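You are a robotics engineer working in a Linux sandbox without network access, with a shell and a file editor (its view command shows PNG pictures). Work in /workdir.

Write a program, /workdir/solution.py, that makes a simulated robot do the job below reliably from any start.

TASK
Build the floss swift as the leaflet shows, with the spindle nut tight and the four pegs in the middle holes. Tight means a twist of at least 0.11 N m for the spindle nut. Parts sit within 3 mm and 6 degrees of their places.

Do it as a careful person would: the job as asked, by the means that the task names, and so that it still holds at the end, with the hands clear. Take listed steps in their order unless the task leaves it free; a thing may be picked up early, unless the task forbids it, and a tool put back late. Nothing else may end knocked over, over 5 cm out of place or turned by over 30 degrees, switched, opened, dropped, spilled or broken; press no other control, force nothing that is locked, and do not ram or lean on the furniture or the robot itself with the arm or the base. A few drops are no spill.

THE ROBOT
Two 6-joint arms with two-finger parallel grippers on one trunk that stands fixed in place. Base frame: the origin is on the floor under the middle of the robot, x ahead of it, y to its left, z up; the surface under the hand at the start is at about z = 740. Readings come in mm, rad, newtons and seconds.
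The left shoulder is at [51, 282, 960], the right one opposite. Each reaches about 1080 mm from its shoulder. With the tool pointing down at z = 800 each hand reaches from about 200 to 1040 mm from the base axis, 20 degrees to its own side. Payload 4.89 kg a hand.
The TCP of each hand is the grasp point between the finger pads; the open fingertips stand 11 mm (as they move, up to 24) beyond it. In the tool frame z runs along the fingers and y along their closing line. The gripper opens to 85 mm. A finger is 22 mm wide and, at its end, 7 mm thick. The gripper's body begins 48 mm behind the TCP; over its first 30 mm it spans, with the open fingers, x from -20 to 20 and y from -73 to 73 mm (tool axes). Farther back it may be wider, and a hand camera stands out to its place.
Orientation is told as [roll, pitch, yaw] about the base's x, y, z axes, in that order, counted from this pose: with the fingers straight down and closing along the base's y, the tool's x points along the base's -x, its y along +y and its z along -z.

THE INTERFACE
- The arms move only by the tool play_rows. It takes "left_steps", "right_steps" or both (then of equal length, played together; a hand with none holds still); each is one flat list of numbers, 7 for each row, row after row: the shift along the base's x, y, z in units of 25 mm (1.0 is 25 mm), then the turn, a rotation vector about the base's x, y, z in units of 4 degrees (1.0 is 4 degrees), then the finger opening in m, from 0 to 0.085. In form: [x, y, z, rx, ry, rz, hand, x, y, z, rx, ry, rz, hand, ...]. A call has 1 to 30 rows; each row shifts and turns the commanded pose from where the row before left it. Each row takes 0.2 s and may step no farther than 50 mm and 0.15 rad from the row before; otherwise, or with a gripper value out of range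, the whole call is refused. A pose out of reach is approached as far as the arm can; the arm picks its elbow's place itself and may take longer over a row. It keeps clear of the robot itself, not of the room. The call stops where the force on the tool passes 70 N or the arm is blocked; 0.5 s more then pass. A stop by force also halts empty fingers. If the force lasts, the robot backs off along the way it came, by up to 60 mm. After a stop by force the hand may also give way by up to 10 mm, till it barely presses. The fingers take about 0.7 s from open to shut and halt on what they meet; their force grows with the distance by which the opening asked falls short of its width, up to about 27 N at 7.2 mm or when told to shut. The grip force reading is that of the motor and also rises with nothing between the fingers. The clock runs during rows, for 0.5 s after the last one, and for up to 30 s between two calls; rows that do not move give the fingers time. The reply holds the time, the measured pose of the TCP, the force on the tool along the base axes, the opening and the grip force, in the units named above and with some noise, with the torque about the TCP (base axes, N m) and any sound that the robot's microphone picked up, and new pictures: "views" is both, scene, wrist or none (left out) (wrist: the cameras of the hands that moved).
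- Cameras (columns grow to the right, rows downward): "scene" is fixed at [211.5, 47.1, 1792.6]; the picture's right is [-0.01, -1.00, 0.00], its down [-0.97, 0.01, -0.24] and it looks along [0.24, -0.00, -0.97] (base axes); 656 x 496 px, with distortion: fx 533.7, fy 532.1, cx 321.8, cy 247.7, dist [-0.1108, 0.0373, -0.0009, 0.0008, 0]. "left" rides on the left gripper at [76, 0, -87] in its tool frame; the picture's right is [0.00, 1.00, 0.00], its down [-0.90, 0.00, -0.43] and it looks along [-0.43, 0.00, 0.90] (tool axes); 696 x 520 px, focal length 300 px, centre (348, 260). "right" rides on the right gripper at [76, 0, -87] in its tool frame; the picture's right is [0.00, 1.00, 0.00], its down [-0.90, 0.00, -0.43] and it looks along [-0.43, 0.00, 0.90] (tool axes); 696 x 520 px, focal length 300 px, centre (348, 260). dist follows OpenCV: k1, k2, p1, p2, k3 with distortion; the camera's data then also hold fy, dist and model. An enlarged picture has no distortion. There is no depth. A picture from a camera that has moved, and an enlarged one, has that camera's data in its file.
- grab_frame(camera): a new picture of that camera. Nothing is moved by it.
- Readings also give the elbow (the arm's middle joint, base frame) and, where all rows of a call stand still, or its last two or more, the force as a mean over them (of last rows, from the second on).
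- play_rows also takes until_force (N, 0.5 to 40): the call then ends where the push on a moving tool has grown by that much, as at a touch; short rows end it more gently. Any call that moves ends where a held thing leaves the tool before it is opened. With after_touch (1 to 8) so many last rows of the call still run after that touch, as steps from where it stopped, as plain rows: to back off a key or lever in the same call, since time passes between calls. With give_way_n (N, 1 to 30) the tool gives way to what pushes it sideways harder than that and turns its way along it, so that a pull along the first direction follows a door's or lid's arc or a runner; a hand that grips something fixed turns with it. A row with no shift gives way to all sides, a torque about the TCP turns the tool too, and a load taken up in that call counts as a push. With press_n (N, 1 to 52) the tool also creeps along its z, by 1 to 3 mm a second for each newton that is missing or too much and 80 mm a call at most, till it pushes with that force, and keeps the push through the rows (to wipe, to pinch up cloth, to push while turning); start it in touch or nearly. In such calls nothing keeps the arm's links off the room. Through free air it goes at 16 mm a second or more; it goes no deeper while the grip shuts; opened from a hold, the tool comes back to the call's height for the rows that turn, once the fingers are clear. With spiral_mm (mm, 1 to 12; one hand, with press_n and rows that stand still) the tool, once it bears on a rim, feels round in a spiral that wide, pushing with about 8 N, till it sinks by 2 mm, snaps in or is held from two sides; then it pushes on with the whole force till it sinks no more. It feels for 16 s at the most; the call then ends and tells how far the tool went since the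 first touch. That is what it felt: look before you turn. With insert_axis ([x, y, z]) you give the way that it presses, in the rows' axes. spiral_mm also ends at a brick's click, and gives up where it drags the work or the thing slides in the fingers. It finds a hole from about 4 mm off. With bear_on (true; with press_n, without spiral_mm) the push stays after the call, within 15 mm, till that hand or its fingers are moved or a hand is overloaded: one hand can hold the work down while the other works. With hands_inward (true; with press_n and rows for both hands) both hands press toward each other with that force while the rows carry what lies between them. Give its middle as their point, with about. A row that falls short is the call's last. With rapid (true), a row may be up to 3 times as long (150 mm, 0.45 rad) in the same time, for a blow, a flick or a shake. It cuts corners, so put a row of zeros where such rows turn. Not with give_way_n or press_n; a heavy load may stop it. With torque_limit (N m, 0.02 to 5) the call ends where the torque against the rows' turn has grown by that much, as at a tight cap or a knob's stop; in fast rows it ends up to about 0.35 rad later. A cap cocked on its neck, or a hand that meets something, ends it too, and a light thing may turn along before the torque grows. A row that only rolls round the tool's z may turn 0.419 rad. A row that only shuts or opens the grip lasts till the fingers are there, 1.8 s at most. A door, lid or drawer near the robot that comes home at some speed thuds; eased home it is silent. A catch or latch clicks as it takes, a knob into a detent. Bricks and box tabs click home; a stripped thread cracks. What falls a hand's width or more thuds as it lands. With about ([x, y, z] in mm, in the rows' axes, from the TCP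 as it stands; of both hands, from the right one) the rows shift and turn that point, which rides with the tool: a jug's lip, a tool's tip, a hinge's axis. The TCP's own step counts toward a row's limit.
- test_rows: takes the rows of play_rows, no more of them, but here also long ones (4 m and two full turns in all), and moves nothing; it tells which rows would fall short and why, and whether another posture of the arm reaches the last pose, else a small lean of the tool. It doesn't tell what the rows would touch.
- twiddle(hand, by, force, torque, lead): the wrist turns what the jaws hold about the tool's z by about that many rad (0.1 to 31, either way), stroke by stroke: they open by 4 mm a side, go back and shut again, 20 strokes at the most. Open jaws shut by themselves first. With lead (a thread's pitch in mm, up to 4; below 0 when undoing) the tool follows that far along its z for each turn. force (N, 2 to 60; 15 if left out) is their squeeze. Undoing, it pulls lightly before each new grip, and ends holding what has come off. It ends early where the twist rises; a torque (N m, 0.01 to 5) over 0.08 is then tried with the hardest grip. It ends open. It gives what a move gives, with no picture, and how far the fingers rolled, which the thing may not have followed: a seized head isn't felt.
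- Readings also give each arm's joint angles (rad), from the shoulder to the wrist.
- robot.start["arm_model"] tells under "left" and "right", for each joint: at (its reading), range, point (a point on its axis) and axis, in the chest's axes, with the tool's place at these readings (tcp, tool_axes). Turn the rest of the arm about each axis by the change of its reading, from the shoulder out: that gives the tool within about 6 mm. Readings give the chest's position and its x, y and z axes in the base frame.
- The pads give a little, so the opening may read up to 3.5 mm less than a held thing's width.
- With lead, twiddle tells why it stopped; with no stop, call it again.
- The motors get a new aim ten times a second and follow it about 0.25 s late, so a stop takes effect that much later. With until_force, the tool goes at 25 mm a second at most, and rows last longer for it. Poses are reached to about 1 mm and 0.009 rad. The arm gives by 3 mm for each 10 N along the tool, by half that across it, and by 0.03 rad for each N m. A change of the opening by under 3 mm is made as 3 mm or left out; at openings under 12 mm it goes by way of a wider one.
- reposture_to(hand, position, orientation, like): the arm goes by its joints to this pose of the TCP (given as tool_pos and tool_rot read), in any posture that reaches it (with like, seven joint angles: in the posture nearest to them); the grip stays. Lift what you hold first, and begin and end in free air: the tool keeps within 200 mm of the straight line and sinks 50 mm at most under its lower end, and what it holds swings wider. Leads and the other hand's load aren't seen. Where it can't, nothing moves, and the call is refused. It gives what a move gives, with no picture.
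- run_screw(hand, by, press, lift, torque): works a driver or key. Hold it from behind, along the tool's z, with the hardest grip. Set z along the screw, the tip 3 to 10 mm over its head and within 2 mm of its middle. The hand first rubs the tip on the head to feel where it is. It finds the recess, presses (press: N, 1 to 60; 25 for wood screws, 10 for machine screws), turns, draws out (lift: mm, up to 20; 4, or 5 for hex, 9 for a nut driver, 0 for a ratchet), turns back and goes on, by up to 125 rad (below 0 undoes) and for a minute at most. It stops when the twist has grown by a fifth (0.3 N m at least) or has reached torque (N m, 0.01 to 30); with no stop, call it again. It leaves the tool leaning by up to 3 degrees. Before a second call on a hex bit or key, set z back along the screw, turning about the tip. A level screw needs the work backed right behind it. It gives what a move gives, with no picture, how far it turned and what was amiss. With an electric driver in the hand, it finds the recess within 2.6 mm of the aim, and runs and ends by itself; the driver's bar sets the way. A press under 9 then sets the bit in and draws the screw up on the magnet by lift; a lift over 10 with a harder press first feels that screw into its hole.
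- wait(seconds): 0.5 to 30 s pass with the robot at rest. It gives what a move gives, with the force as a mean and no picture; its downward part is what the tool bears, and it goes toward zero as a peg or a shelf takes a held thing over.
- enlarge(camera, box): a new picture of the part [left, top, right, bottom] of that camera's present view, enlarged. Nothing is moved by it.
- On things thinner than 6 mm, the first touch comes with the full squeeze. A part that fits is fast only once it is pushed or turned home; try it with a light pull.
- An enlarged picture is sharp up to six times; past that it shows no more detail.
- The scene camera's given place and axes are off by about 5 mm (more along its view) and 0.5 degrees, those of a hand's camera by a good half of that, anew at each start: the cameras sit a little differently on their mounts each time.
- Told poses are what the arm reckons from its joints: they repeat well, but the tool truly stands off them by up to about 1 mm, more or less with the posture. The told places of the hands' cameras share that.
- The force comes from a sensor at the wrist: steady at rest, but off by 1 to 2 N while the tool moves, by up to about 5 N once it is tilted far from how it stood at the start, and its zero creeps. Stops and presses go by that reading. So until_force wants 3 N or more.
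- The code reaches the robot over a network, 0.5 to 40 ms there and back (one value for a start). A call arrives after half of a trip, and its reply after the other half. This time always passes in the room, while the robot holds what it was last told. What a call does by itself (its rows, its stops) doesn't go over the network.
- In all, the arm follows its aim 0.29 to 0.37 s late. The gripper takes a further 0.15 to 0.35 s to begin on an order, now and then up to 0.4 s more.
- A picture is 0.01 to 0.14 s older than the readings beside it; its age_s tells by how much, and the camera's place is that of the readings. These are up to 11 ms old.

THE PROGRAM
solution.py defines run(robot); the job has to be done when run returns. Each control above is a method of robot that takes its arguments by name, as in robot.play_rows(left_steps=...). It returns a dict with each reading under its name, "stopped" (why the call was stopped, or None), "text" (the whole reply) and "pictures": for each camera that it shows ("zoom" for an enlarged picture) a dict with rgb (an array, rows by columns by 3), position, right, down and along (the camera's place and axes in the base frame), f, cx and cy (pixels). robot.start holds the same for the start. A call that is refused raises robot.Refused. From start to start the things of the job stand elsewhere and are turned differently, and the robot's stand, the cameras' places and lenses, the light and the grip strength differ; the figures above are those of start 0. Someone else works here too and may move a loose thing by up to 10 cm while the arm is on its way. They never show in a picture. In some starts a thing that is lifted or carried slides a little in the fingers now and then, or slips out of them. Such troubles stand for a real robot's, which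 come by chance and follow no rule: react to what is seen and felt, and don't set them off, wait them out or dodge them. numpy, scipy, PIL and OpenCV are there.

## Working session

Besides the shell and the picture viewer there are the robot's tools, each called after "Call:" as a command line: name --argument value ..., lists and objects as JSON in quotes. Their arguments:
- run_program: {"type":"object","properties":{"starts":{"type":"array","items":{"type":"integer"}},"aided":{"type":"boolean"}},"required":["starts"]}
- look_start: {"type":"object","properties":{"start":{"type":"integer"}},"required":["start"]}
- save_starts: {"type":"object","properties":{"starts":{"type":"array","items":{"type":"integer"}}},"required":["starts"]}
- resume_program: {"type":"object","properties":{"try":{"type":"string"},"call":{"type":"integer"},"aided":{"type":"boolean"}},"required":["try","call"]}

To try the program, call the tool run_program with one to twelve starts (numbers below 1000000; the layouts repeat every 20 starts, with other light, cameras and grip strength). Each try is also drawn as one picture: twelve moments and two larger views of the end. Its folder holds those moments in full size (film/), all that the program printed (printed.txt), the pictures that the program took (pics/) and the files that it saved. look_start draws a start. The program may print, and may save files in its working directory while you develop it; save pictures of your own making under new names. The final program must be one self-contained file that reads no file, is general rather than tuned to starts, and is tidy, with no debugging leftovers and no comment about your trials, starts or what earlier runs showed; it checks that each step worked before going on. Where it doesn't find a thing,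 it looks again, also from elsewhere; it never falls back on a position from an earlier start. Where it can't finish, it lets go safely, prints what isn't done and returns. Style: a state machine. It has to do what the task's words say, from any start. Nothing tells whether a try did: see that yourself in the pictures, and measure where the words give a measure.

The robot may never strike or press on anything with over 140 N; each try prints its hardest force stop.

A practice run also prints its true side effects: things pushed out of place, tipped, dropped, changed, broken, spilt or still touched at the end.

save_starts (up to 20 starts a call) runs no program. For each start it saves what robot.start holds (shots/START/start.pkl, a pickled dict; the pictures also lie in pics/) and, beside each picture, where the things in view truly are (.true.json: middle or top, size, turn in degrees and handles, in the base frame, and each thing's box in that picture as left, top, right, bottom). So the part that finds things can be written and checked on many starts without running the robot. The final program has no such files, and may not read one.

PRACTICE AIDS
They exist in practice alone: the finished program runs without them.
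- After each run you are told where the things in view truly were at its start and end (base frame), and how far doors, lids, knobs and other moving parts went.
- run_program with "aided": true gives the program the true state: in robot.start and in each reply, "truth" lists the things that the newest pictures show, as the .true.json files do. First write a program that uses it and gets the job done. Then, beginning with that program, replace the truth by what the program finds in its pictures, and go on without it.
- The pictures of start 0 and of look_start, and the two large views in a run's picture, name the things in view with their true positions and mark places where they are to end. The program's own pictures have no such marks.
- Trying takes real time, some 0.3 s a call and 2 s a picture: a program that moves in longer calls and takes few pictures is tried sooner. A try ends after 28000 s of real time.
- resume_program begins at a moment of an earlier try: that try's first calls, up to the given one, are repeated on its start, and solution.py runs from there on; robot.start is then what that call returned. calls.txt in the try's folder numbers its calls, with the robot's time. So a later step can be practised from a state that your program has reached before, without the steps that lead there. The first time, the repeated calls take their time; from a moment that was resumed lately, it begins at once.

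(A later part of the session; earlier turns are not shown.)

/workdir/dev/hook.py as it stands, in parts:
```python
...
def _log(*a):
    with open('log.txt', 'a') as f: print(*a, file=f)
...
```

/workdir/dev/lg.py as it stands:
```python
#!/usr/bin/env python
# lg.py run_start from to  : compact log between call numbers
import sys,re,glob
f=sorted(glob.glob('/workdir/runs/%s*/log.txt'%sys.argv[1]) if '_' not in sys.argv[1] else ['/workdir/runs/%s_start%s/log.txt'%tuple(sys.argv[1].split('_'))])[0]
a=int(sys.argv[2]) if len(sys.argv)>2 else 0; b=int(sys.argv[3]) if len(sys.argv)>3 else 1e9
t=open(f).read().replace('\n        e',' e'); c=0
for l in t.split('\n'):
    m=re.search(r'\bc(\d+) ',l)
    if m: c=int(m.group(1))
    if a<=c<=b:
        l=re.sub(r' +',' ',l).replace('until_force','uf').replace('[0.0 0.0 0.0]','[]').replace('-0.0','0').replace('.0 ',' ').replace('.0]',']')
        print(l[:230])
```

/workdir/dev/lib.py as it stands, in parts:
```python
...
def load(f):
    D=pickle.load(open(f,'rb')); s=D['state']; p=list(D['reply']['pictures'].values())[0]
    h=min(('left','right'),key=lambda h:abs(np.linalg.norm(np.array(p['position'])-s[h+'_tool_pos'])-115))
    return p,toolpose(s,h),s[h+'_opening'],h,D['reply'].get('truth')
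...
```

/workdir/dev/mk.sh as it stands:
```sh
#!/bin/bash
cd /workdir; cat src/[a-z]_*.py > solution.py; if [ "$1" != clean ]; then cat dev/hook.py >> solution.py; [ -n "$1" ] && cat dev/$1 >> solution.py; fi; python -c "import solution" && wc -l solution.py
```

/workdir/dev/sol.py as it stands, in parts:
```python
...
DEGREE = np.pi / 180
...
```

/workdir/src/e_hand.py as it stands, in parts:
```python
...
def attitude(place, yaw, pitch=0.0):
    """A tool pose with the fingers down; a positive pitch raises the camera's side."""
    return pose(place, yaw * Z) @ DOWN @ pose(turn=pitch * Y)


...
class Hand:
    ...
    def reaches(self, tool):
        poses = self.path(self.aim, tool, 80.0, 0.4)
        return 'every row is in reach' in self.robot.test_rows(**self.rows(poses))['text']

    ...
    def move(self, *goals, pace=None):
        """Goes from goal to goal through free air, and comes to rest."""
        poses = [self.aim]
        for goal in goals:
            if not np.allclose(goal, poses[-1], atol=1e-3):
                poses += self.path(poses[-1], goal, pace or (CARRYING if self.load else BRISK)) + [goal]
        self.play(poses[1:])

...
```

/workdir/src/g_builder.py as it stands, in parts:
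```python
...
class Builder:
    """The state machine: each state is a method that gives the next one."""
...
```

```bash
cd /workdir; for s in 9 12 14 15 16 17 18; do d=runs/034_start$s; echo $d; awk '/^TIGHTEN/{f=1; print p} /^RELEASE/{f=0} f&&/ c[0-9]/{print} {if($0~/ c[0-9]+ t/)p=$0}' $d/log.txt | grep -v TIGHTEN | sed -E 's/.*\] \[(.*)\] F \[(.*)\] Tz ([-0-9.]+) o ([0-9.]+) g ([0-9.]+).*/\1 | \2 | \3 | \4 | \5/' | awk -F'|' '{split($1,a," "); split($2,b," "); printf "%d F%d T%s o%s; ", a[3], b[3], $3, $4} END{print ""}' | sed 's/  */ /g'; python - <<EOF
import glob,pickle
print([pickle.load(open(f,'rb'))['more'].get('run_down') for f in sorted(glob.glob('$d/s*_tighten.pkl'))+sorted(glob.glob('$d/s*_release.pkl'))[-1:]])
EOF
done
```

```text
runs/034_start9
95 F0 T -0.03 o 25.3 ; 95 F0 T -0.02 o 38.4 ; 95 F0 T -0.01 o 38.4 ; -164 F0 T 0.00 o 38.4 ; -164 F0 T 0.00 o 25.6 ; -164 F12 T 0.00 o 25.6 ; -168 F12 T 0.02 o 25.6 ; -172 F12 T 0.01 o 25.6 ; -176 F12 T 0.02 o 25.6 ; 179 F12 T 0.03 o 25.6 ; 175 F12 T 0.02 o 25.6 ; 171 F12 T 0.02 o 25.6 ; 167 F12 T 0.01 o 25.6 ; 163 F12 T 0.03 o 25.6 ; 159 F12 T 0.06 o 25.6 ; 155 F10 T 0.08 o 25.6 ; 151 F7 T 0.03 o 25.3 ; 147 F6 T 0.08 o 25.3 ; 143 F5 T 0.10 o 25.3 ; 139 F5 T 0.13 o 25.3 ; 135 F5 T 0.15 o 25.3 ; 131 F5 T 0.18 o 25.3 ; 127 F5 T 0.19 o 25.3 ; 127 F0 T -0.01 o 25.3 ; 
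[np.float64(5.850520530366282), np.float64(6.039354517340684)]
runs/034_start12
101 F0 T 0.00 o 25.2 ; 101 F0 T 0.02 o 37.9 ; 101 F0 T 0.02 o 37.9 ; -157 F0 T -0.01 o 38.4 ; -157 F0 T 0.02 o 25.7 ; -157 F10 T 0.00 o 25.7 ; -161 F11 T 0.05 o 25.7 ; -165 F10 T 0.05 o 25.7 ; -169 F11 T 0.05 o 25.7 ; -174 F10 T 0.04 o 25.7 ; -177 F10 T 0.04 o 25.7 ; 178 F10 T 0.05 o 25.7 ; 174 F10 T 0.04 o 25.7 ; 170 F10 T 0.04 o 25.7 ; 166 F10 T 0.03 o 25.7 ; 161 F11 T 0.05 o 25.7 ; 158 F10 T 0.05 o 25.7 ; 154 F11 T 0.03 o 25.7 ; 149 F11 T 0.03 o 25.7 ; 146 F11 T 0.05 o 25.7 ; 141 F11 T 0.05 o 25.7 ; 137 F10 T 0.05 o 25.7 ; 134 F10 T 0.03 o 25.7 ; 129 F10 T 0.03 o 25.7 ; 125 F10 T 0.06 o 25.7 ; 121 F11 T 0.05 o 25.7 ; 117 F11 T 0.05 o 25.7 ; 113 F10 T 0.05 o 25.7 ; 109 F10 T 0.04 o 25.7 ; 105 F10 T 0.03 o 25.7 ; 101 F11 T 0.03 o 25.7 ; 97 F10 T 0.07 o 25.7 ; 93 F9 T 0.10 o 25.7 ; 89 F10 T 0.13 o 25.7 ; 85 F8 T 0.15 o 25.7 ; 81 F7 T 0.16 o 25.7 ; 77 F8 T 0.04 o 25.2 ; 73 F5 T 0.14 o 24.7 ; 69 F6 T 0.18 o 25.2 ; 69 F0 T 0.03 o 25.2 ; 
[np.float64(5.8506599003138895), np.float64(6.218565439202677)]
runs/034_start14
90 F0 T -0.01 o 25.7 ; 90 F0 T 0.01 o 38.4 ; 90 F0 T -0.03 o 38.4 ; -168 F0 T 0.00 o 38.4 ; -168 F0 T 0.01 o 25.1 ; -168 F9 T 0.00 o 25.1 ; -172 F10 T 0.03 o 25.1 ; -176 F10 T 0.04 o 25.1 ; 179 F10 T 0.04 o 25.1 ; 175 F9 T 0.01 o 25.1 ; 171 F10 T 0.03 o 25.1 ; 167 F9 T 0.04 o 25.1 ; 163 F9 T 0.01 o 25.1 ; 159 F9 T 0.03 o 25.1 ; 155 F9 T 0.05 o 25.1 ; 151 F9 T 0.00 o 25.1 ; 147 F10 T 0.04 o 25.1 ; 143 F9 T 0.05 o 25.1 ; 139 F10 T 0.10 o 25.1 ; 135 F10 T 0.11 o 25.1 ; 131 F10 T 0.16 o 25.1 ; 127 F10 T 0.16 o 25.1 ; 123 F9 T 0.21 o 25.1 ; 123 F2 T 0.07 o 25.1 ; 
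[np.float64(5.851274092957116), np.float64(6.040086833559043)]
runs/034_start15
100 F0 T 0.00 o 25.6 ; 100 F0 T 0.02 o 38.8 ; 100 F0 T 0.01 o 38.8 ; -154 F0 T 0.00 o 38.8 ; -154 F0 T 0.01 o 25.6 ; -154 F11 T 0.01 o 25.6 ; -158 F11 T 0.04 o 25.6 ; -162 F11 T 0.04 o 25.6 ; -166 F11 T 0.01 o 25.6 ; -170 F11 T 0.04 o 25.6 ; -174 F11 T 0.00 o 25.6 ; -178 F11 T 0.03 o 25.6 ; 177 F11 T 0.04 o 25.6 ; 173 F11 T 0.08 o 25.6 ; 169 F11 T 0.10 o 25.6 ; 165 F10 T 0.12 o 25.6 ; 161 F11 T 0.14 o 25.6 ; 157 F10 T 0.04 o 25.2 ; 153 F7 T 0.16 o 25.2 ; 149 F6 T 0.15 o 25.2 ; 145 F6 T 0.20 o 25.2 ; 145 F0 T 0.00 o 25.2 ; 
[np.float64(5.849884383837845), np.float64(6.0156153171279385)]
runs/034_start16
28 F1 T 0.02 o 25.2 ; 28 F0 T 0.02 o 38.0 ; 28 F0 T 0.02 o 38.0 ; -171 F0 T 0.01 o 38.0 ; -171 F0 T 0.02 o 25.2 ; -171 F10 T 0.01 o 25.2 ; -175 F10 T 0.03 o 25.2 ; -179 F11 T 0.03 o 25.2 ; 176 F10 T 0.04 o 25.2 ; 172 F10 T 0.04 o 25.2 ; 168 F10 T 0.03 o 25.2 ; 164 F10 T 0.05 o 25.2 ; 160 F10 T 0.03 o 25.2 ; 156 F10 T 0.03 o 25.2 ; 151 F10 T 0.03 o 25.2 ; 148 F10 T 0.02 o 25.2 ; 144 F10 T 0.04 o 25.2 ; 139 F10 T 0.03 o 25.2 ; 136 F10 T 0.05 o 25.2 ; 132 F10 T 0.03 o 25.2 ; 128 F10 T 0.03 o 25.2 ; 124 F10 T 0.04 o 25.2 ; 120 F9 T 0.03 o 25.2 ; 116 F10 T 0.03 o 25.2 ; 112 F11 T 0.03 o 25.2 ; 108 F10 T 0.03 o 25.2 ; 103 F10 T 0.03 o 25.2 ; 99 F10 T 0.04 o 25.2 ; 95 F10 T 0.01 o 25.2 ; 92 F10 T 0.03 o 25.2 ; 88 F10 T 0.02 o 25.2 ; 83 F10 T 0.05 o 25.2 ; 79 F10 T 0.05 o 25.2 ; 75 F10 T 0.03 o 25.2 ; 71 F10 T 0.02 o 25.2 ; 67 F10 T 0.04 o 25.2 ; 63 F10 T 0.05 o 25.2 ; 59 F10 T 0.03 o 25.2 ; 55 F10 T 0.02 o 25.2 ; 51 F10 T 0.04 o 25.2 ; 47 F10 T 0.03 o 25.2 ; 43 F10 T 0.05 o 25.2 ; 39 F10 T 0.03 o 25.2 ; 35 F10 T 0.04 o 25.2 ; 31 F10 T 0.04 o 25.2 ; 27 F10 T 0.02 o 25.2 ; 23 F10 T 0.04 o 25.2 ; 19 F10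 T 0.02 o 25.2 ; 15 F10 T 0.03 o 25.2 ; 11 F10 T 0.02 o 25.2 ; 7 F10 T 0.02 o 25.2 ; 3 F10 T 0.03 o 25.2 ; 0 F10 T 0.03 o 25.2 ; -4 F10 T 0.03 o 25.2 ; -8 F9 T 0.03 o 25.2 ; -12 F10 T 0.04 o 25.2 ; -16 F9 T 0.03 o 25.2 ; -20 F9 T 0.03 o 25.2 ; -24 F8 T 0.04 o 25.2 ; -28 F9 T 0.04 o 25.2 ; -32 F7 T 0.04 o 25.2 ; -36 F8 T 0.03 o 25.2 ; -40 F8 T 0.02 o 25.2 ; -44 F8 T 0.04 o 25.2 ; -49 F8 T 0.03 o 25.2 ; -53 F8 T 0.04 o 25.2 ; -56 F7 T 0.03 o 25.2 ; -60 F8 T 0.04 o 25.2 ; -65 F7 T 0.03 o 25.2 ; -69 F8 T 0.04 o 25.2 ; -73 F7 T 0.03 o 25.2 ; -77 F8 T 0.03 o 25.2 ; -81 F7 T 0.02 o 25.2 ; -85 F8 T 0.02 o 25.2 ; -89 F7 T 0.03 o 25.2 ; -93 F7 T 0.04 o 25.2 ; -97 F7 T 0.03 o 25.2 ; -101 F8 T 0.03 o 25.2 ; -105 F8 T 0.02 o 25.2 ; -109 F7 T 0.02 o 25.2 ; -113 F7 T 0.04 o 25.2 ; -117 F8 T 0.03 o 25.2 ; -121 F8 T 0.02 o 25.2 ; -125 F7 T 0.03 o 25.2 ; -129 F8 T 0.03 o 25.2 ; -129 F0 T 0.03 o 25.2 ; -129 F0 T 0.03 o 25.2 ; -129 F0 T 0.00 o 38.0 ; -129 F0 T 0.00 o 38.0 ; -172 F0 T 0.02 o 38.0 ; -172 F0 T 0.04 o 25.2 ; -172 F9 T 0.03 o 25.2 ; -176 F10 T 0.03 o 25.2 ; 179 F10 T 0.04 o 25.2 ; 176 F10 T 0.03 o 25.2 ; 171 F10 T 0.04 o 25.2 ; 168 F10 T 0.03 o 25.2 ; 163 F10 T 0.03 o 25.2 ; 159 F10 T 0.04 o 25.2 ; 155 F10 T 0.03 o 25.2 ; 151 F10 T 0.03 o 25.2 ; 147 F10 T 0.02 o 25.2 ; 143 F11 T 0.04 o 25.2 ; 139 F10 T 0.02 o 25.2 ; 135 F10 T 0.02 o 25.2 ; 131 F9 T 0.04 o 25.2 ; 127 F9 T 0.04 o 25.2 ; 123 F10 T 0.03 o 25.2 ; 119 F10 T 0.03 o 25.2 ; 115 F9 T 0.03 o 25.2 ; 111 F10 T 0.04 o 25.2 ; 107 F10 T 0.03 o 25.2 ; 103 F10 T 0.04 o 25.2 ; 99 F10 T 0.03 o 25.2 ; 95 F10 T 0.02 o 25.2 ; 91 F10 T 0.04 o 25.2 ; 87 F10 T 0.04 o 25.2 ; 83 F10 T 0.03 o 25.2 ; 79 F10 T 0.03 o 25.2 ; 75 F10 T 0.05 o 25.2 ; 71 F10 T 0.04 o 25.2 ; 67 F9 T 0.02 o 25.2 ; 63 F9 T 0.03 o 25.2 ; 59 F10 T 0.03 o 25.2 ; 55 F9 T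 0.03 o 25.2 ; 51 F10 T 0.03 o 25.2 ; 47 F10 T 0.04 o 25.2 ; 43 F9 T 0.04 o 25.2 ; 39 F9 T 0.04 o 25.2 ; 35 F9 T 0.03 o 25.2 ; 31 F10 T 0.03 o 25.2 ; 27 F10 T 0.03 o 25.2 ; 23 F9 T 0.03 o 25.2 ; 19 F9 T 0.02 o 25.2 ; 15 F9 T 0.00 o 25.2 ; 11 F9 T 0.03 o 25.2 ; 7 F10 T 0.03 o 25.2 ; 3 F9 T 0.02 o 25.2 ; -1 F9 T 0.04 o 25.2 ; -4 F9 T 0.03 o 25.2 ; -9 F9 T 0.04 o 25.2 ; -13 F6 T 0.03 o 25.2 ; -17 F6 T 0.03 o 25.2 ; -21 F7 T 0.03 o 25.2 ; -25 F6 T 0.05 o 25.2 ; -28 F6 T 0.04 o 25.2 ; -32 F7 T 0.05 o 25.2 ; -37 F7 T 0.03 o 25.2 ; -41 F7 T 0.03 o 25.2 ; -45 F7 T 0.02 o 25.2 ; -49 F6 T 0.04 o 25.2 ; -53 F7 T 0.02 o 25.2 ; -57 F7 T 0.05 o 25.2 ; -61 F6 T 0.04 o 25.2 ; -65 F8 T 0.03 o 25.2 ; -69 F7 T 0.02 o 25.2 ; -73 F7 T 0.04 o 25.2 ; -77 F8 T 0.03 o 25.2 ; -81 F7 T 0.04 o 25.2 ; -85 F8 T 0.04 o 25.2 ; -89 F7 T 0.04 o 25.2 ; -93 F7 T 0.04 o 25.2 ; -97 F7 T 0.06 o 25.2 ; -101 F7 T 0.09 o 25.2 ; -105 F7 T 0.11 o 25.2 ; -109 F7 T 0.14 o 25.2 ; -113 F7 T 0.15 o 25.2 ; -117 F7 T 0.21 o 25.2 ; -121 F8 T 0.21 o 25.2 ; -125 F8 T 0.27 o 25.2 ; -125 F0 T 0.03 o 25.2 ; 
[np.float64(4.262522734022368), np.float64(5.144535924078784), np.float64(6.014244955757037)]
runs/034_start17
84 F0 T 0.01 o 25.2 ; 84 F0 T 0.01 o 38.1 ; 84 F0 T 0.00 o 38.1 ; -175 F0 T 0.01 o 38.1 ; -175 F1 T 0.01 o 25.2 ; -175 F9 T 0.01 o 25.2 ; -180 F9 T 0.05 o 25.2 ; 176 F10 T 0.02 o 25.2 ; 172 F9 T 0.03 o 25.2 ; 168 F9 T 0.04 o 25.2 ; 164 F9 T 0.03 o 25.2 ; 160 F9 T 0.03 o 25.2 ; 156 F9 T 0.02 o 25.2 ; 152 F8 T 0.06 o 25.2 ; 148 F7 T 0.08 o 25.2 ; 144 F7 T 0.11 o 25.2 ; 140 F6 T 0.13 o 25.2 ; 135 F7 T 0.16 o 25.2 ; 132 F6 T 0.15 o 25.2 ; 128 F7 T 0.19 o 25.2 ; 124 F7 T 0.22 o 25.2 ; 123 F0 T 0.03 o 25.2 ; 
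[np.float64(5.850026926533814), np.float64(6.016665074932909)]
runs/034_start18
100 F0 T -0.02 o 25.5 ; 100 F0 T 0.01 o 38.5 ; 100 F0 T 0.01 o 38.5 ; -157 F0 T 0.00 o 38.5 ; -157 F0 T 0.02 o 25.2 ; -157 F11 T 0.01 o 25.2 ; -161 F10 T 0.02 o 25.2 ; -165 F11 T 0.02 o 25.2 ; -169 F10 T 0.03 o 25.2 ; -173 F10 T 0.02 o 25.2 ; -177 F11 T 0.03 o 25.2 ; 178 F11 T 0.01 o 25.2 ; 174 F11 T 0.04 o 25.2 ; 170 F11 T 0.04 o 25.2 ; 166 F11 T 0.03 o 25.2 ; 162 F10 T 0.02 o 25.2 ; 158 F10 T 0.03 o 25.2 ; 153 F11 T 0.02 o 25.2 ; 150 F11 T 0.02 o 25.2 ; 146 F11 T 0.03 o 25.2 ; 142 F10 T 0.02 o 25.2 ; 138 F10 T 0.03 o 25.2 ; 133 F11 T 0.03 o 25.2 ; 130 F11 T 0.03 o 25.2 ; 125 F11 T 0.04 o 25.2 ; 122 F10 T 0.06 o 25.2 ; 118 F9 T 0.10 o 25.2 ; 113 F9 T 0.12 o 25.2 ; 110 F8 T 0.16 o 25.2 ; 106 F8 T 0.18 o 25.2 ; 102 F9 T 0.20 o 25.2 ; 102 F2 T 0.10 o 25.2 ; 
[np.float64(5.850671808015488), np.float64(6.127883289795365)]
```

```bash
cd /workdir; n=$(grep -E "^APPROACH \(spindle nut" runs/034_start19/log.txt | head -1| sed -E 's/.* c([0-9]+) .*/\1/'); dev/lg.py 034_19 $((n-3)) | awk '{k=substr($0,1,60)} k!=p{print} {p=k}' | head -50
```

```text
 c145 t191.8 r n6 [401.9 49.8 841.8] [0.2 0.4 -1.9] F [-0.2 -0.5 1] Tz 0.00 o 29.9 g 27.2 uf e [-0.6 0.2 -0.3] [-0.1 0.1 -0.4]
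RELEASE (upper washer) c145 t192 wall 311
 c146 t193 r n1 [401.9 49.8 841.8] [0.2 0.4 -1.9] F [0 -0.2 0.8] Tz 0.00 o 42.9 g 0.1 e [-0.6 0.2 -0.3] [-0.1 0.1 -0.4]
 c147 t194.2 r n3 [401.7 49.7 870.4] [0.2 0.4 -1.9] F [-0.6 -0.4 0.2] Tz 01 o 42.9 g 0.1 e [-0.2 -0.1 0.3] []
 m31 washer v [148] merit 0.82 seen 76 [401.2 49.9 820.5] tilt [-0.1 0] up yaw 90.2 d [0.1 0.2 0.2] 0.04s
CHOOSE (spindle nut) c148 t194 wall 315
APPROACH (spindle nut) c148 t194 wall 315
 c149 t196.3 r n7 [283.7 -189.4 873.3] [0.2 0.1 -0.1] F [0.8 0.1 0.4] Tz 02 o 48.1 g 0.1 e [-0.3 0.1 -0.5] [0.2 0.1 -0.1]
 m32 spindle nut v [150] merit 0.72 seen 56 [243.8 -234 756.6] tilt [-0.5 1.2] up yaw 0 d [-0.2 0.5 -0.2] 0.20s
 test right hand would fall short: row 2 (row 2: the arm would meet the robot's body; short by 13 mm and 0 rad; no clear posture reaches the last pose from here; it does with the tool turned by [-0.262,
 test right hand would fall short: row 3 (row 3: the arm would meet the robot's body; short by 13 mm and 0.087 rad; no clear posture reaches the last pose from here; it does with the tool turned by [-0.19
 test right hand would fall short: row 4 (row 4: the arm would meet the robot's body; short by 12 mm and 0.14 rad; no clear posture reaches the last pose from here; it does with the tool turned by [07,
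 test right hand would fall short: row 5 (row 5: the arm would meet the robot's body; short by 12 mm and 0.175 rad; no clear posture reaches the last pose from here; it does with the tool turned by [0.0, 
 test right hand would fall short: row 6 (row 6: the arm would meet the robot's body; short by 12 mm and 0.227 rad; no clear posture reaches the last pose from here; it does with the tool turned by [0.14,
 test right hand would fall short: row 2 (row 2: the arm would meet the robot's body; short by 13 mm and 0 rad; no clear posture reaches the last pose from here; it does with the tool turned by [-0.262,
 test right hand would fall short: row 6 (row 6: the arm would meet the robot's body; short by 12 mm and 0.227 rad; no clear posture reaches the last pose from here; it does with the tool turned by [0.122
 test right hand would fall short: row 2 (row 2: the arm would meet the robot's body; short by 13 mm and 0.035 rad; no clear posture reaches the last pose from here; it does with the tool turned by [-0.26
 test right hand would fall short: row 7 (row 7: the arm would meet the robot's body; short by 12 mm and 0.244 rad; no clear posture reaches the last pose from here; it does with the tool turned by [0.192
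 test right hand would fall short: row 2 (row 2: the arm would meet the robot's body; short by 13 mm and 0.035 rad; no clear posture reaches the last pose from here; it does with the tool turned by [-0.24
 test right hand would fall short: row 7 (row 7: the arm would meet the robot's body; short by 13 mm and 0.244 rad; no clear posture reaches the last pose from here; it does with the tool turned by [0.262
 test right hand would fall short: row 2 (row 2: the arm would meet the robot's body; short by 13 mm and 0.052 rad; no clear posture reaches the last pose from here; it does with the tool turned by [-0.22
 test right hand would fall short: row 7 (row 7: the arm would meet the robot's body; short by 12 mm and 0.279 rad; no clear posture reaches the last pose from here; it does with the tool turned by [0.227
 test right hand would fall short: row 3 (row 3: the arm would meet the robot's body; short by 13 mm and 0.087 rad; no clear posture reaches the last pose from here; it does with the tool turned by [-0.19
 test right hand would fall short: row 8 (row 8: the arm would meet the robot's body; short by 12 mm and 0.314 rad; no clear posture reaches the last pose from here; it does with the tool turned by [0.244
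 test right hand would fall short: row 3 (row 3: the arm would meet the robot's body; short by 13 mm and 0.122 rad; no clear posture reaches the last pose from here; it does with the tool turned by [-0.14
 test right hand would fall short: row 2 (row 2: the arm would meet the robot's body; short by 12 mm and 0 rad; no clear posture reaches the last pose from here; it does with the tool turned by [-0.262,
 test right hand would fall short: row 3 (row 3: the arm would meet the robot's body; short by 13 mm and 0.122 rad; no clear posture reaches the last pose from here; it does with the tool turned by [-0.24
 test right hand would fall short: row 4 (row 4: the arm would meet the robot's body; short by 12 mm and 0.14 rad; no clear posture reaches the last pose from here; it does with the tool turned by [07,
 test right hand would fall short: row 2 (row 2: the arm would meet the robot's body; short by 12 mm and 0.035 rad; no clear posture reaches the last pose from here; it does with the tool turned by [-0.26
 test right hand would fall short: row 4 (row 4: the arm would meet the robot's body; short by 12 mm and 0.14 rad; no clear posture reaches the last pose from here; it does with the tool turned by [07,
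 test right hand would fall short: row 2 (row 2: the arm would meet the robot's body; short by 12 mm and 0.035 rad; no clear posture reaches the last pose from here; it does with the tool turned by [-0.24
 test right hand would fall short: row 5 (row 5: the arm would meet the robot's body; short by 12 mm and 0.175 rad; no clear posture reaches the last pose from here; it does with the tool turned by [0.0, 
 test right hand would fall short: row 2 (row 2: the arm would meet the robot's body; short by 12 mm and 0.052 rad; no clear posture reaches the last pose from here; it does with the tool turned by [-0.22
 test right hand would fall short: row 5 (row 5: the arm would meet the robot's body; short by 12 mm and 0.192 rad; no clear posture reaches the last pose from here; it does with the tool turned by [0.07,
 test right hand would fall short: row 3 (row 3: the arm would meet the robot's body; short by 12 mm and 0.087 rad; no clear posture reaches the last pose from here; it does with the tool turned by [-0.19
 test right hand would fall short: row 5 (row 5: the arm would meet the robot's body; short by 12 mm and 0.192 rad; no clear posture reaches the last pose from here; it does with the tool turned by [0.07,
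 test right hand would fall short: row 3 (row 3: the arm would meet the robot's body; short by 12 mm and 0.087 rad; no clear posture reaches the last pose from here; it does with the tool turned by [-0.26
 test right hand would fall short: row 6 (row 6: the arm would meet the robot's body; short by 12 mm and 0.227 rad; no clear posture reaches the last pose from here; it does with the tool turned by [0.14,
 test right hand would fall short: row 3 (row 3: the arm would meet the robot's body; short by 12 mm and 0.105 rad; no clear posture reaches the last pose from here; it does with the tool turned by [-0.24
 test right hand would fall short: row 6 (row 6: the arm would meet the robot's body; short by 12 mm and 0.227 rad; no clear posture reaches the last pose from here; it does with the tool turned by [0.122
 test right hand would fall short: row 4 (row 4: the arm would meet the robot's body; short by 12 mm and 0.14 rad; no clear posture reaches the last pose from here; it does with the tool turned by [07,
 test right hand would fall short: row 7 (row 7: the arm would meet the robot's body; short by 12 mm and 0.244 rad; no clear posture reaches the last pose from here; it does with the tool turned by [0.192
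 test right hand would fall short: row 5 (row 5: the arm would meet the robot's body; short by 12 mm and 0.157 rad; no clear posture reaches the last pose from here; it does with the tool turned by [0.0, 
 test right hand would fall short: row 7 (row 7: the arm would meet the robot's body; short by 12 mm and 0.279 rad; no clear posture reaches the last pose from here; it does with the tool turned by [0.227
 test right hand would fall short: row 5 (row 5: the arm would meet the robot's body; short by 11 mm and 0.192 rad; no clear posture reaches the last pose from here; it does with the tool turned by [0.07,
 test right hand would fall short: row 8 (row 8: the arm would meet the robot's body; short by 12 mm and 0.314 rad; no clear posture reaches the last pose from here; it does with the tool turned by [0.244
 test right hand would fall short: row 7, 8 (row 7: the arm would meet the robot's body; short by 3 mm and 0.07 rad; no clear posture reaches the last pose from here; it does with the tool turned by [0.24
 test right hand would fall short: row 8 (row 8: the arm would meet the robot's body; short by 6 mm and 0.157 rad; no clear posture reaches the last pose from here; it does with the tool turned by [0.244,
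 test right hand would fall short: row 6 (row 6: the arm would meet the robot's body; short by 11 mm and 0.209 rad; no clear posture reaches the last pose from here; it does with the tool turned by [0.14,
 test right hand would fall short: row 2 (row 2: the arm would meet the robot's body; short by 12 mm and 0 rad; no clear posture reaches the last pose from here; it does with the tool turned by [-0.262,Traceback (most recent call last):
  File "/workdir/dev/lg.py", line 12, in <module>
    print(l[:230])
    ~~~~~^^^^^^^^^
BrokenPipeError: [Errno 32] Broken pipe
```

```bash
cd /workdir; grep -m1 "   test" runs/034_start19/log.txt; grep -c "   test" runs/034_start*/log.txt; for s in 12 14 18 16; do echo == $s; n=$(grep -E "^START_NUT" runs/034_start$s/log.txt | sed -E 's/.* c([0-9]+) .*/\1/');  grep -E "^ +m[0-9]+ (feet|spindle foot)|^[A-Z_]+ \(spindle nut" runs/034_start$s/log.txt | sed -E 's/ +/ /g' | awk '/^ m/{for(i=1;i<=NF;i++) if($i=="yaw") printf "%s ", $(i+1); next}{printf "%s ", $1} END{print ""}'; dev/lg.py 034_$s $((n-2)) $((n+52)) | grep -E "n1[46] .*torque|n1[0-9] .*g 2|^[A-Z]|uf|torque_limit" | cut -c1-170; done
```

```text
   test right hand would fall short: row 2 (row 2: the arm would meet the robot's body; short by 13.0 mm and 0.0 rad; no clear posture reaches the last pose from here; it does with the tool turned by [-0.262,
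runs/034_start12/log.txt:0
runs/034_start14/log.txt:0
runs/034_start15/log.txt:0
runs/034_start16/log.txt:0
runs/034_start17/log.txt:0
runs/034_start18/log.txt:4
runs/034_start19/log.txt:1365
runs/034_start9/log.txt:0
== 12
90.0 89.9 89.9 89.9 89.8 CHOOSE APPROACH PICK ALIGN 90.0 THREAD START_NUT SCREW TIGHTEN RELEASE 71.7 71.8 
THREAD (spindle nut) c191 t241 wall 366
 c192 t242.7 r n3 [449.9 150.6 857] [-0.1 1.1 0.2] F [0.7 -1.3 -0.3] Tz 0.02 o 25.2 g 29.9 uf e [0.1 -0.1 0.7] [-0.4 0 0.2]
START_NUT (spindle nut) c192 t243 wall 369
 c193 t246.6 r n16 [451.5 150.9 855.8] [0 0.7 -113] F [0.2 -0.5 -3.6] Tz 0.05 o 25.2 g 29.4 e [0.5 0.1 -0.2] [-0.2 0.5 -0.1]
SCREW (spindle nut) c193 t247 wall 388
 c199 t258.6 r n14 [450.2 149.2 856.8] [0.1 0 -113.1] F [0.1 -2.8 5.5] Tz 0.05 o 25.2 g 29.8 torque_limit e [-0.3 -1.2 1.1] [0 -0.1 -0.1]
 c206 t274.4 r n14 [450.7 150.6 855.3] [0.1 0.2 -112.8] F [1.1 0 3.7] Tz 0.06 o 25.2 g 29.9 torque_limit e [0.2 0.2 0.5] [0.1 -0.2 0.2]
 c213 t289.6 r n14 [450.7 150.3 854.5] [0 0 -113.2] F [0.6 -2.6 5.7] Tz 0.06 o 25.2 g 30.3 torque_limit e [0.2 -0.1 0.5] [0 0 -0.2]
 c220 t303.5 r n14 [450.8 150.1 854] [-0.1 0.1 -112.8] F [1.6 0.8 5.2] Tz 0.05 o 25.2 g 29.9 torque_limit e [0.3 -0.3 0.9] [0.2 0.1 0.2]
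 c227 t317.4 r n14 [450.7 149.4 852.9] [0 0 -113.1] F [0.8 0.6 3] Tz 0.05 o 25.2 g 29.5 torque_limit e [0.2 -1 0.7] [0 0 -0.1]
 c234 t332.6 r n14 [450.4 150.5 851.9] [-0.1 -0.1 -113.3] F [0.4 -0.9 2.6] Tz 0.05 o 25.2 g 30.3 torque_limit e [-0.1 0.1 0.6] [-0.1 0.2 -0.4]
 c241 t343.5 r n5 [450.5 150.4 852] [0.2 0.1 100.9] F [0 -0.6 3.3] Tz 0.05 o 25.2 g 29.7 torque_limit e [0.1 0.1 0.9] [-0.1 0.2 0.1]
TIGHTEN (spindle nut) c242 t344 wall 659
== 14
90.1 90.0 90.0 90.2 89.9 CHOOSE APPROACH PICK ALIGN 90.0 THREAD START_NUT SCREW TIGHTEN RELEASE 72.5 72.6 
THREAD (spindle nut) c189 t243 wall 370
 c190 t244.3 r n3 [600.8 99.8 855.6] [0.1 2.4 -1.8] F [-0.2 -1.1 2.6] Tz 0.00 o 25.1 g 41.8 uf e [-0.7 0.3 -1.5] [-0.1 -0.1 -0.3]
START_NUT (spindle nut) c190 t244 wall 374
SCREW (spindle nut) c191 t248 wall 395
 c197 t260.2 r n14 [601.1 100.3 857.4] [-0.1 0 -123.8] F [-0.7 -0.6 4.7] Tz 0.02 o 25.7 g 41.9 torque_limit e [0.1 0.6 1.8] []
 c204 t273.9 r n14 [600.7 98.9 856.3] [0.1 0.2 -123.8] F [0 0.5 5.1] Tz 0.03 o 25.7 g 42.1 torque_limit e [-0.3 -0.8 1.5] [0.1 -0.2 0]
 c211 t287.6 r n14 [601 100.2 855.2] [0.1 -0.1 -124.3] F [-0.4 -1 4.9] Tz 0.02 o 25.7 g 41.3 torque_limit e [0 0.5 1.3] [-0.2 0 -0.5]
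 c218 t301.2 r n14 [600.9 99.5 854.5] [-0.2 0.1 -123.5] F [-0.8 -0.5 4.9] Tz 0.01 o 25.7 g 41.5 torque_limit e [-0.1 -0.2 1.5] [0.2 0.1 0.3]
 c225 t315.5 r n14 [601.2 99.6 853.7] [-0.1 -0.2 -123.9] F [-0.3 -0.4 4.9] Tz 0.03 o 25.7 g 41.9 torque_limit e [0.2 -0.1 1.6] [-0.1 0.2 0]
 c232 t328.7 r n14 [601.2 100.3 852.8] [0.2 0 -124] F [0.1 -0.3 5] Tz 0.02 o 25.7 g 41.2 torque_limit e [0.2 0.6 1.5] [-0.1 -0.1 -0.1]
 c239 t339.3 r n5 [601 99.8 852] [-0.2 0.2 90.2] F [0.4 -0.2 2.6] Tz 0.04 o 25.7 g 42 torque_limit e [0.1 0 1] [-0.2 -0.2 -0.2]
TIGHTEN (spindle nut) c240 t340 wall 628
== 18
90.1 90.0 90.1 90.1 90.0 90.0 90.1 89.9 CHOOSE APPROACH PICK ALIGN 90.0 THREAD START_NUT SCREW TIGHTEN RELEASE 130.1 130.2 130.2 
THREAD (spindle nut) c249 t328 wall 480
 c250 t329.4 r n3 [450 150 857.1] [0 1 0.2] F [0.7 -0.9 -0.7] Tz 0.01 o 25.5 g 39 uf e [1.1 0.1 -0.2] [0.1 -0.1 0.1]
START_NUT (spindle nut) c250 t329 wall 483
SCREW (spindle nut) c251 t333 wall 504
 c257 t345.6 r n14 [450.5 149.2 857.2] [-0.2 -0.1 -113.1] F [-3.7 -2.7 5.7] Tz 0.02 o 25.5 g 38.9 torque_limit e [0 -0.7 1.6] [0 0.3 -0.1]
 c264 t361.1 r n14 [449.4 150.1 854.7] [-0.1 0 -112.9] F [-2.3 -2.3 4.4] Tz 0.04 o 25.5 g 38.8 torque_limit e [-1.1 0.2 0] [0 0.1 0.1]
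 c271 t374.3 r n14 [449.5 149.4 855.3] [0.1 0 -112.9] F [-3.6 -2.5 5.8] Tz 0.02 o 25.5 g 38.6 torque_limit e [-1 -0.5 1.4] [0 -0.1 0.1]
 c278 t387.7 r n14 [450.9 150 853] [-0.2 0.3 -113] F [-0.5 1.2 3.3] Tz 0.03 o 25.5 g 38.9 torque_limit e [0.4 0.1 0] [0.3 0 0]
 c285 t402.1 r n14 [450.8 149.8 853] [0 0 -113.2] F [-0.4 1 4.9] Tz 0.03 o 25.5 g 38.7 torque_limit e [0.3 -0.1 0.9] [0 0 -0.2]
 c292 t416.1 r n14 [450.2 149.8 851.9] [0.1 -0.2 -112.9] F [-0.5 -0.8 5.2] Tz 0.03 o 25.5 g 38.6 torque_limit e [-0.3 -0.1 0.7] [-0.3 0 0.1]
 c299 t427.3 r n5 [450.4 149.8 851.8] [0 0.1 100.7] F [-0.9 -0.9 3.5] Tz 0.03 o 25.5 g 39 torque_limit e [0.2 -0.1 0.8] [-0.1 0 -0.2]
TIGHTEN (spindle nut) c300 t428 wall 766
== 16
90.0 90.0 90.0 89.9 89.9 CHOOSE APPROACH PICK ALIGN 89.8 THREAD START_NUT SCREW TIGHTEN TIGHTEN RELEASE 87.0 86.9 
THREAD (spindle nut) c188 t244 wall 360
 c189 t245.2 r n3 [600.1 49.7 863.7] [-0.3 1.2 -12] F [-0.3 -0.2 0.3] Tz 0.00 o 25.2 g 38.1 uf e [0.4 0.1 0.4] [-0.1 0 0]
START_NUT (spindle nut) c189 t245 wall 363
SCREW (spindle nut) c190 t249 wall 384
 c196 t262.1 r n14 [601.3 49.3 857.4] [0 -0.2 -127.1] F [-1.9 -0.3 4.2] Tz 0.04 o 25.2 g 38.4 torque_limit e [0.1 -0.4 1.2] [-0.1 0.1 0.1]
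 c203 t276.2 r n14 [601.5 50 857] [0.1 0 -127.7] F [-0.8 0.1 5.8] Tz 0.03 o 25.2 g 39.1 torque_limit e [0.3 0.3 1.7] [-0.1 -0.1 -0.5]
 c210 t289.8 r n14 [601.3 50 855.8] [0 -0.1 -127] F [-0.2 -0.4 4.6] Tz 0.04 o 25.2 g 38.7 torque_limit e [0.1 0.3 1.4] [-0.1 0.1 0.2]
 c217 t304.5 r n14 [600.6 48.8 855] [-0.1 -0.1 -127.6] F [-0.7 -1.9 5] Tz 0.04 o 25.2 g 38.7 torque_limit e [-0.6 -0.9 1.5] [-0.1 0.1 -0.4]
 c224 t316.8 r n14 [601.2 49.7 854.3] [0 0.1 28.4] F [0.4 0.9 1.3] Tz 0.02 o 25.2 g 38.6 torque_limit STOP row 9 
TIGHTEN (spindle nut) c224 t317 wall 581
```

```bash
cd /workdir; n=$(grep -E "^APPROACH \(hub" runs/034_start18/log.txt | head -1| sed -E 's/.* c([0-9]+) .*/\1/'); dev/lg.py 034_18 $n $((n+30)) | cut -c1-200; grep -n "SETBACK\|^SET_DOWN" runs/034_start18/log.txt
```

```text
 c41 t56.6 l n12 [365.1 579.6 1039.6] [-0.2 -0.1 -0.2] F [-0.3 0 -0.1] Tz 0.00 o 53.3 g 0 e [0.6 -0.3 -0.4] [-0.2 -0.1 -0.2]
APPROACH (hub) c41 t57 wall 88
 c42 t59 r n9 [432.3 -51.8 829.7] [-0.1 0.1 0] F [0.5 -0.6 0.3] Tz 0.01 o 62.5 g 0 e [-0.5 0.4 -0.8] [-0.1 0.1 0]
 m6 hub v [43] merit 0.82 seen 101 [390.1 -96.2 764.4] tilt [0 0.2] up yaw 0 d [-2.6 1 -1.1] 0.40s
 choice ('cost 0.7 room 5.0', '[390.1 -96.2 779.9]', 'yaw 75 pitch 0 open 61') 0.12s
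 c46 t63.3 r n15 [388.9 -96.2 818.1] [0 -0.2 75] F [-0.1 -0.8 -0.1] Tz 0.01 o 62.5 g 0.1 e [-1.2 0 0.2] [0.2 0 0]
 m7 hub v [43, 47] merit 0.88 seen 204 [390.1 -96.3 764.3] tilt [0 0.1] up yaw 0 d [-0.1 0 -0.1] 0.73s
 choice ('cost 0.7 room 5.0', '[390.1 -96.3 779.8]', 'yaw 75 pitch 0 open 61') 0.10s
PICK (hub) c49 t63 wall 102
 c50 t65.7 r n4 [390.5 -96.5 805.6] [0 -0.2 75] F [0.5 -0.5 0.6] Tz 0.01 o 62.2 g 0.1 e [0.4 -0.2 -0.2] [0.2 0 0]
 c51 t68 r n9 [391.3 -96.2 786.2] [-0.1 -0.2 75] F [0 -0.9 1.1] Tz 0.01 o 62.5 g 0.8 uf STOP row 9 
SETBACK the fingers met something on the way down
RECOVER (hub) c51 t68 wall 107
 c53 t71.5 r n9 [390.7 -96.4 913.5] [0 -0.2 75] F [-0.1 -0.2 -0.7] Tz 01 o 62.5 g 0 e [-0.6 -0.2 0] [0 0.1 0]
SURVEY (hub) c53 t72 wall 114
 c54 t74.4 r n11 [408.5 -70.2 1019.7] [0.1 0.2 0.2] F [-0.3 -0.3 -0.1] Tz 01 o 85.1 g 0 e [-1 -0.1 -0.3] [0.1 0.2 0.2]
 c55 t76.2 l n6 [410.3 369 1019.9] [-0.1 -0.1 -0.2] F [-0.7 0.4 0.9] Tz 0.01 o 85.1 g 0.1 e [0.8 -0.9 -0.1] [-0.1 -0.1 -0.2]
 m8 feet v [56, 57] merit 0.90 seen 823 [450 149.8 758.1] tilt [0 0] up yaw 90 d [-0.2 -0.1 0.5] 0.49s
 search v [56, 57] 10 4.4s arm[453 480 757]179 arm[453 415 757]0 hub[392 -98 760]8 washer[441 -125 759]4 washer[521 -125 758]1 spindle n[344 -217 757]15 peg[355 -45 790]0 peg[429 -72 767]93 peg[537 -4
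CHOOSE (hub) c57 t76 wall 125
 c58 t83.1 l n6 [364.9 579.9 1040] [-0.2 -0.1 -0.2] F [-0.3 0.8 0.9] Tz 0.01 o 85.1 g 0.2 e [0.4 0 0] [-0.2 -0.1 -0.2]
APPROACH (hub) c58 t83 wall 129
 c59 t84.9 r n6 [431.2 -52.7 825] [0.1 0.3 0.3] F [-0.2 -0.3 0.8] Tz 0.02 o 62.5 g 0.1 e [-1.3 0 -0.4] [0.1 0.3 0.3]
 m9 hub v [60] merit 0.83 seen 101 [390.1 -96.2 764.3] tilt [0.1 0.1] up yaw 0 d [-2.4 1.5 3.9] 0.39s
 choice ('cost 1.5 room 5.0', '[390.1 -96.2 784.8]', 'yaw 0 pitch 0 open 61') 0.37s
 c63 t87 r n3 [389 -95.7 822.4] [0.2 0.2 0.2] F [0.4 0 -0.1] Tz 0.00 o 62.5 g 0 e [-1.1 0.5 -0.4] [0.2 0.2 0.2]
 m10 hub v [60, 64] merit 0.87 seen 204 [390.2 -96.4 763.8] tilt [0 0.1] up yaw 1.4 d [0.1 -0.1 -0.5] 0.75s
 choice ('cost 1.5 room 5.0', '[390.2 -96.4 784.3]', 'yaw 0 pitch 0 open 61') 0.34s
PICK (hub) c66 t87 wall 138
 c67 t89.3 r n2 [389.7 -97.3 810.5] [0.1 0.2 -0.3] F [0.3 -0.2 0.5] Tz 0.01 o 62.5 g 0.1 e [-0.5 -0.9 0.2] [0.1 0.2 -0.3]
 c68 t91.7 r n9 [390.9 -96.4 784.1] [0.1 0.2 -0.3] F [0.1 -0.4 0.3] Tz 0.02 o 62.5 g 0.1 uf e [0.7 0 0] [0.1 0.2 -0.3]
 c69 t93.8 r n1 [390.8 -96.4 784.2] [0.1 0.2 -0.3] F [0.2 -0.1 0.7] Tz 0.02 o 39.6 g 38.2 e [0.6 0 0.1] [0.1 0.2 -0.3]
 c70 t95.5 r n5 [390.3 -96.7 808.8] [0.1 0.2 -0.3] F [0.1 -1 -0.4] Tz 02 o 39.6 g 38.6 e [0.1 -0.3 -0.3] [0.1 0.2 -0.3]
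ALIGN (hub) c70 t96 wall 149
 choice ('cost 0 room 5.0', '[450.6 149.7 803.2]', 'yaw -1 pitch 0 open 52') 0.02s
83:SETBACK the fingers met something on the way down
205:SETBACK stopped in row 9 (left hand): the held thing left the tool; the commanded pose is now the measured one
340:SETBACK stopped in row 8 (right hand): the held thing left the tool; the commanded pose is now the measured one
886:SET_DOWN (fourth peg) c475 t594 wall 1056
897:SETBACK the peg sat badly in the fingers and was put down
```

```bash
cd /workdir; cat > dev/x_reach.py <<'EOF'
def run(robot):
    b = Builder(robot)
    L, R = b.left, b.right
    for hand, other in ((R, L), (L, R)):
        other.move(attitude((380, other.side * 640, 1040), 0))
        hand.move(attitude((450, hand.side * 200, 1000), 0))
        for pitch in (0, 15):
            _log(hand.name, 'pitch', pitch)
            xs = list(range(200, 301, 20)) + list(range(860, 1061, 40))
            _log('y\\x  ', *['%4d' % x for x in xs])
            for y in range(-500, 501, 100):
                row = []
                for x in xs:
                    ok = hand.reaches(attitude((x, y, 765), 0, pitch * DEGREE * (1 if x > 500 else -1)))
                    row.append('   +' if ok else '   .')
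                _log('%5d' % y, *row)
EOF
dev/mk.sh x_reach.py
```

```text
1717 solution.py
```

Call:
run_program --starts '[19]' --aided true

```text
start 19: the program ran to its end; ended at 14 s after 532 calls; force stops 0; side effects: none; picture: runs/035_start19/film.png
truly, at the start (base frame, mm): cross foot middle [395.0, 245.0, 758.0], turned 0.0 degrees; wooden hub middle [528.0, -234.0, 764.0], turned 87.0 degrees; nylon washer middle [390.0, -225.0, 760.0], turned -90.0 degrees; nylon washer middle [470.0, -225.0, 760.0], turned -90.0 degrees; swift arm middle [403.0, 315.0, 757.0], turned 0.0 degrees; swift arm middle [403.0, 380.0, 757.0], turned 0.0 degrees; swift peg middle [305.0, -145.0, 790.0], turned -90.0 degrees; swift peg middle [365.0, -145.0, 790.0], turned -90.0 degrees; swift peg middle [425.0, -145.0, 790.0], turned -90.0 degrees; swift peg middle [485.0, -145.0, 790.0], turned -90.0 degrees; spindle nut middle [244.0, -234.0, 756.0], turned 17.0 degrees; spindle foot middle [400.0, 50.0, 791.0], turned -90.0 degrees; swift leaflet middle [734.0, 3.0, 873.0], turned -108.0 degrees; floss swift board middle [395.0, 50.0, 752.0], turned -90.0 degrees; teal t-shirt middle [815.0, -506.0, 768.0], its own corners (two of the hem, then the upper outer ends) [[752.0, -488.0, 742.0], [781.0, -575.0, 742.0], [811.0, -602.0, 741.0], [771.0, -423.0, 741.0]], the middle of its top edge [915.0, -527.0, 742.0], 20% lying open
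truly, at the end (base frame, mm): cross foot middle [395.0, 245.0, 758.0], turned 0.0 degrees; wooden hub middle [528.0, -234.0, 764.0], turned 87.0 degrees; nylon washer middle [390.0, -225.0, 760.0], turned -90.0 degrees; nylon washer middle [470.0, -225.0, 760.0], turned -90.0 degrees; swift arm middle [403.0, 315.0, 757.0], turned 0.0 degrees; swift arm middle [403.0, 380.0, 757.0], turned 0.0 degrees; swift peg middle [305.0, -145.0, 790.0], turned -90.0 degrees; swift peg middle [365.0, -145.0, 790.0], turned -90.0 degrees; swift peg middle [425.0, -145.0, 790.0], turned -90.0 degrees; swift peg middle [485.0, -145.0, 790.0], turned -90.0 degrees; spindle nut middle [244.0, -234.0, 756.0], turned 17.0 degrees; folded teal t-shirt middle [440.0, -675.0, 771.0], turned -89.0 degrees; spindle foot middle [400.0, 50.0, 791.0], turned -90.0 degrees; folded teal t-shirt middle [450.0, -670.0, 750.0], turned -91.0 degrees; floss swift board middle [395.0, 50.0, 752.0], turned -90.0 degrees; swift leaflet middle [734.0, 3.0, 873.0], turned -108.0 degrees
```

```bash
cd /workdir; grep -v "test\|^   c\|^        e" runs/035_start19/log.txt; grep "   test" runs/035_start19/log.txt | sed -E 's/.*\(row [0-9]+: ([^;]*);.*/\1/' | sort | uniq -c; grep "search v \[56" runs/034_start18/log.txt;  grep "search v" runs/034_start18/log.txt | head -3
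```

```text
right pitch 0
y\x    200  220  240  260  280  300  860  900  940  980 1020 1060
 -500    .    .    .    .    .    .    +    +    +    +    .    .
 -400    .    .    .    .    .    .    +    +    +    +    .    .
 -300    .    .    .    .    .    .    +    +    +    +    .    .
 -200    .    .    +    +    +    +    +    +    +    .    .    .
 -100    +    +    +    +    +    +    +    +    .    .    .    .
    0    +    +    +    +    +    +    +    .    .    .    .    .
  100    +    +    +    +    +    +    .    .    .    .    .    .
  200    +    +    +    +    +    +    .    .    .    .    .    .
  300    .    .    .    .    .    +    .    .    .    .    .    .
  400    .    .    .    .    .    .    .    .    .    .    .    .
  500    .    .    .    .    .    .    .    .    .    .    .    .
right pitch 15
y\x    200  220  240  260  280  300  860  900  940  980 1020 1060
 -500    .    .    .    .    .    .    +    +    .    .    .    .
 -400    .    .    .    .    .    .    +    +    .    .    .    .
 -300    .    .    .    .    .    .    +    +    .    .    .    .
 -200    .    .    .    .    .    +    +    .    .    .    .    .
 -100    +    +    +    +    +    +    +    .    .    .    .    .
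    0    +    +    +    +    +    +    .    .    .    .    .    .
  100    +    +    +    +    +    +    .    .    .    .    .    .
  200    +    +    +    +    +    +    .    .    .    .    .    .
  300    .    .    .    .    .    .    .    .    .    .    .    .
  400    .    .    .    .    .    .    .    .    .    .    .    .
  500    .    .    .    .    .    .    .    .    .    .    .    .
left pitch 0
y\x    200  220  240  260  280  300  860  900  940  980 1020 1060
 -500    .    .    .    .    .    .    .    .    .    .    .    .
 -400    .    .    .    .    .    .    .    .    .    .    .    .
 -300    .    .    .    .    .    +    .    .    .    .    .    .
 -200    +    +    +    +    +    +    .    .    .    .    .    .
 -100    +    +    +    +    +    +    .    .    .    .    .    .
    0    +    +    +    +    +    +    +    .    .    .    .    .
  100    +    +    +    +    +    +    +    +    .    .    .    .
  200    .    .    +    +    +    +    +    +    +    .    .    .
  300    .    .    .    .    .    .    +    +    +    +    .    .
  400    .    .    .    .    .    .    +    +    +    +    .    .
  500    .    .    .    .    .    .    +    +    +    +    .    .
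left pitch 15
y\x    200  220  240  260  280  300  860  900  940  980 1020 1060
 -500    .    .    .    .    .    .    .    .    .    .    .    .
 -400    .    .    .    .    .    .    .    .    .    .    .    .
 -300    .    .    .    .    .    .    .    .    .    .    .    .
 -200    +    +    +    +    +    +    .    .    .    .    .    .
 -100    +    +    +    +    +    +    .    .    .    .    .    .
    0    +    +    +    +    +    +    .    .    .    .    .    .
  100    +    +    +    +    +    +    +    .    .    .    .    .
  200    .    .    .    .    .    +    +    .    .    .    .    .
  300    .    .    .    .    .    .    +    +    .    .    .    .
  400    .    .    .    .    .    .    +    +    .    .    .    .
  500    .    .    .    .    .    .    +    +    .    .    .    .
      search v [56, 57] 10 4.4s arm[453 480 757]179 arm[453 415 757]0 hub[392 -98 760]8 washer[441 -125 759]4 washer[521 -125 758]1 spindle n[344 -217 757]15 peg[355 -45 790]0 peg[429 -72 767]93 peg[537 -45 789]1 peg[478 -45 790]3
      search v [7, 8] 1 0.9s board[445 -45 757]0
      search v [11, 12] 1 0.8s spindle f[450 149 758]0
      search v [11, 12] 11 6.0s cross foo[445 344 758]179 arm[453 479 757]179 arm[453 415 757]0 hub[393 -97 766]13 washer[439 -125 762]14 washer[520 -125 759]1 spindle n[344 -217 755]5 peg[355 -45 794]0 peg[417 -44 787]1 peg[537 -45 787]1 peg[478 -44 788]3
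```

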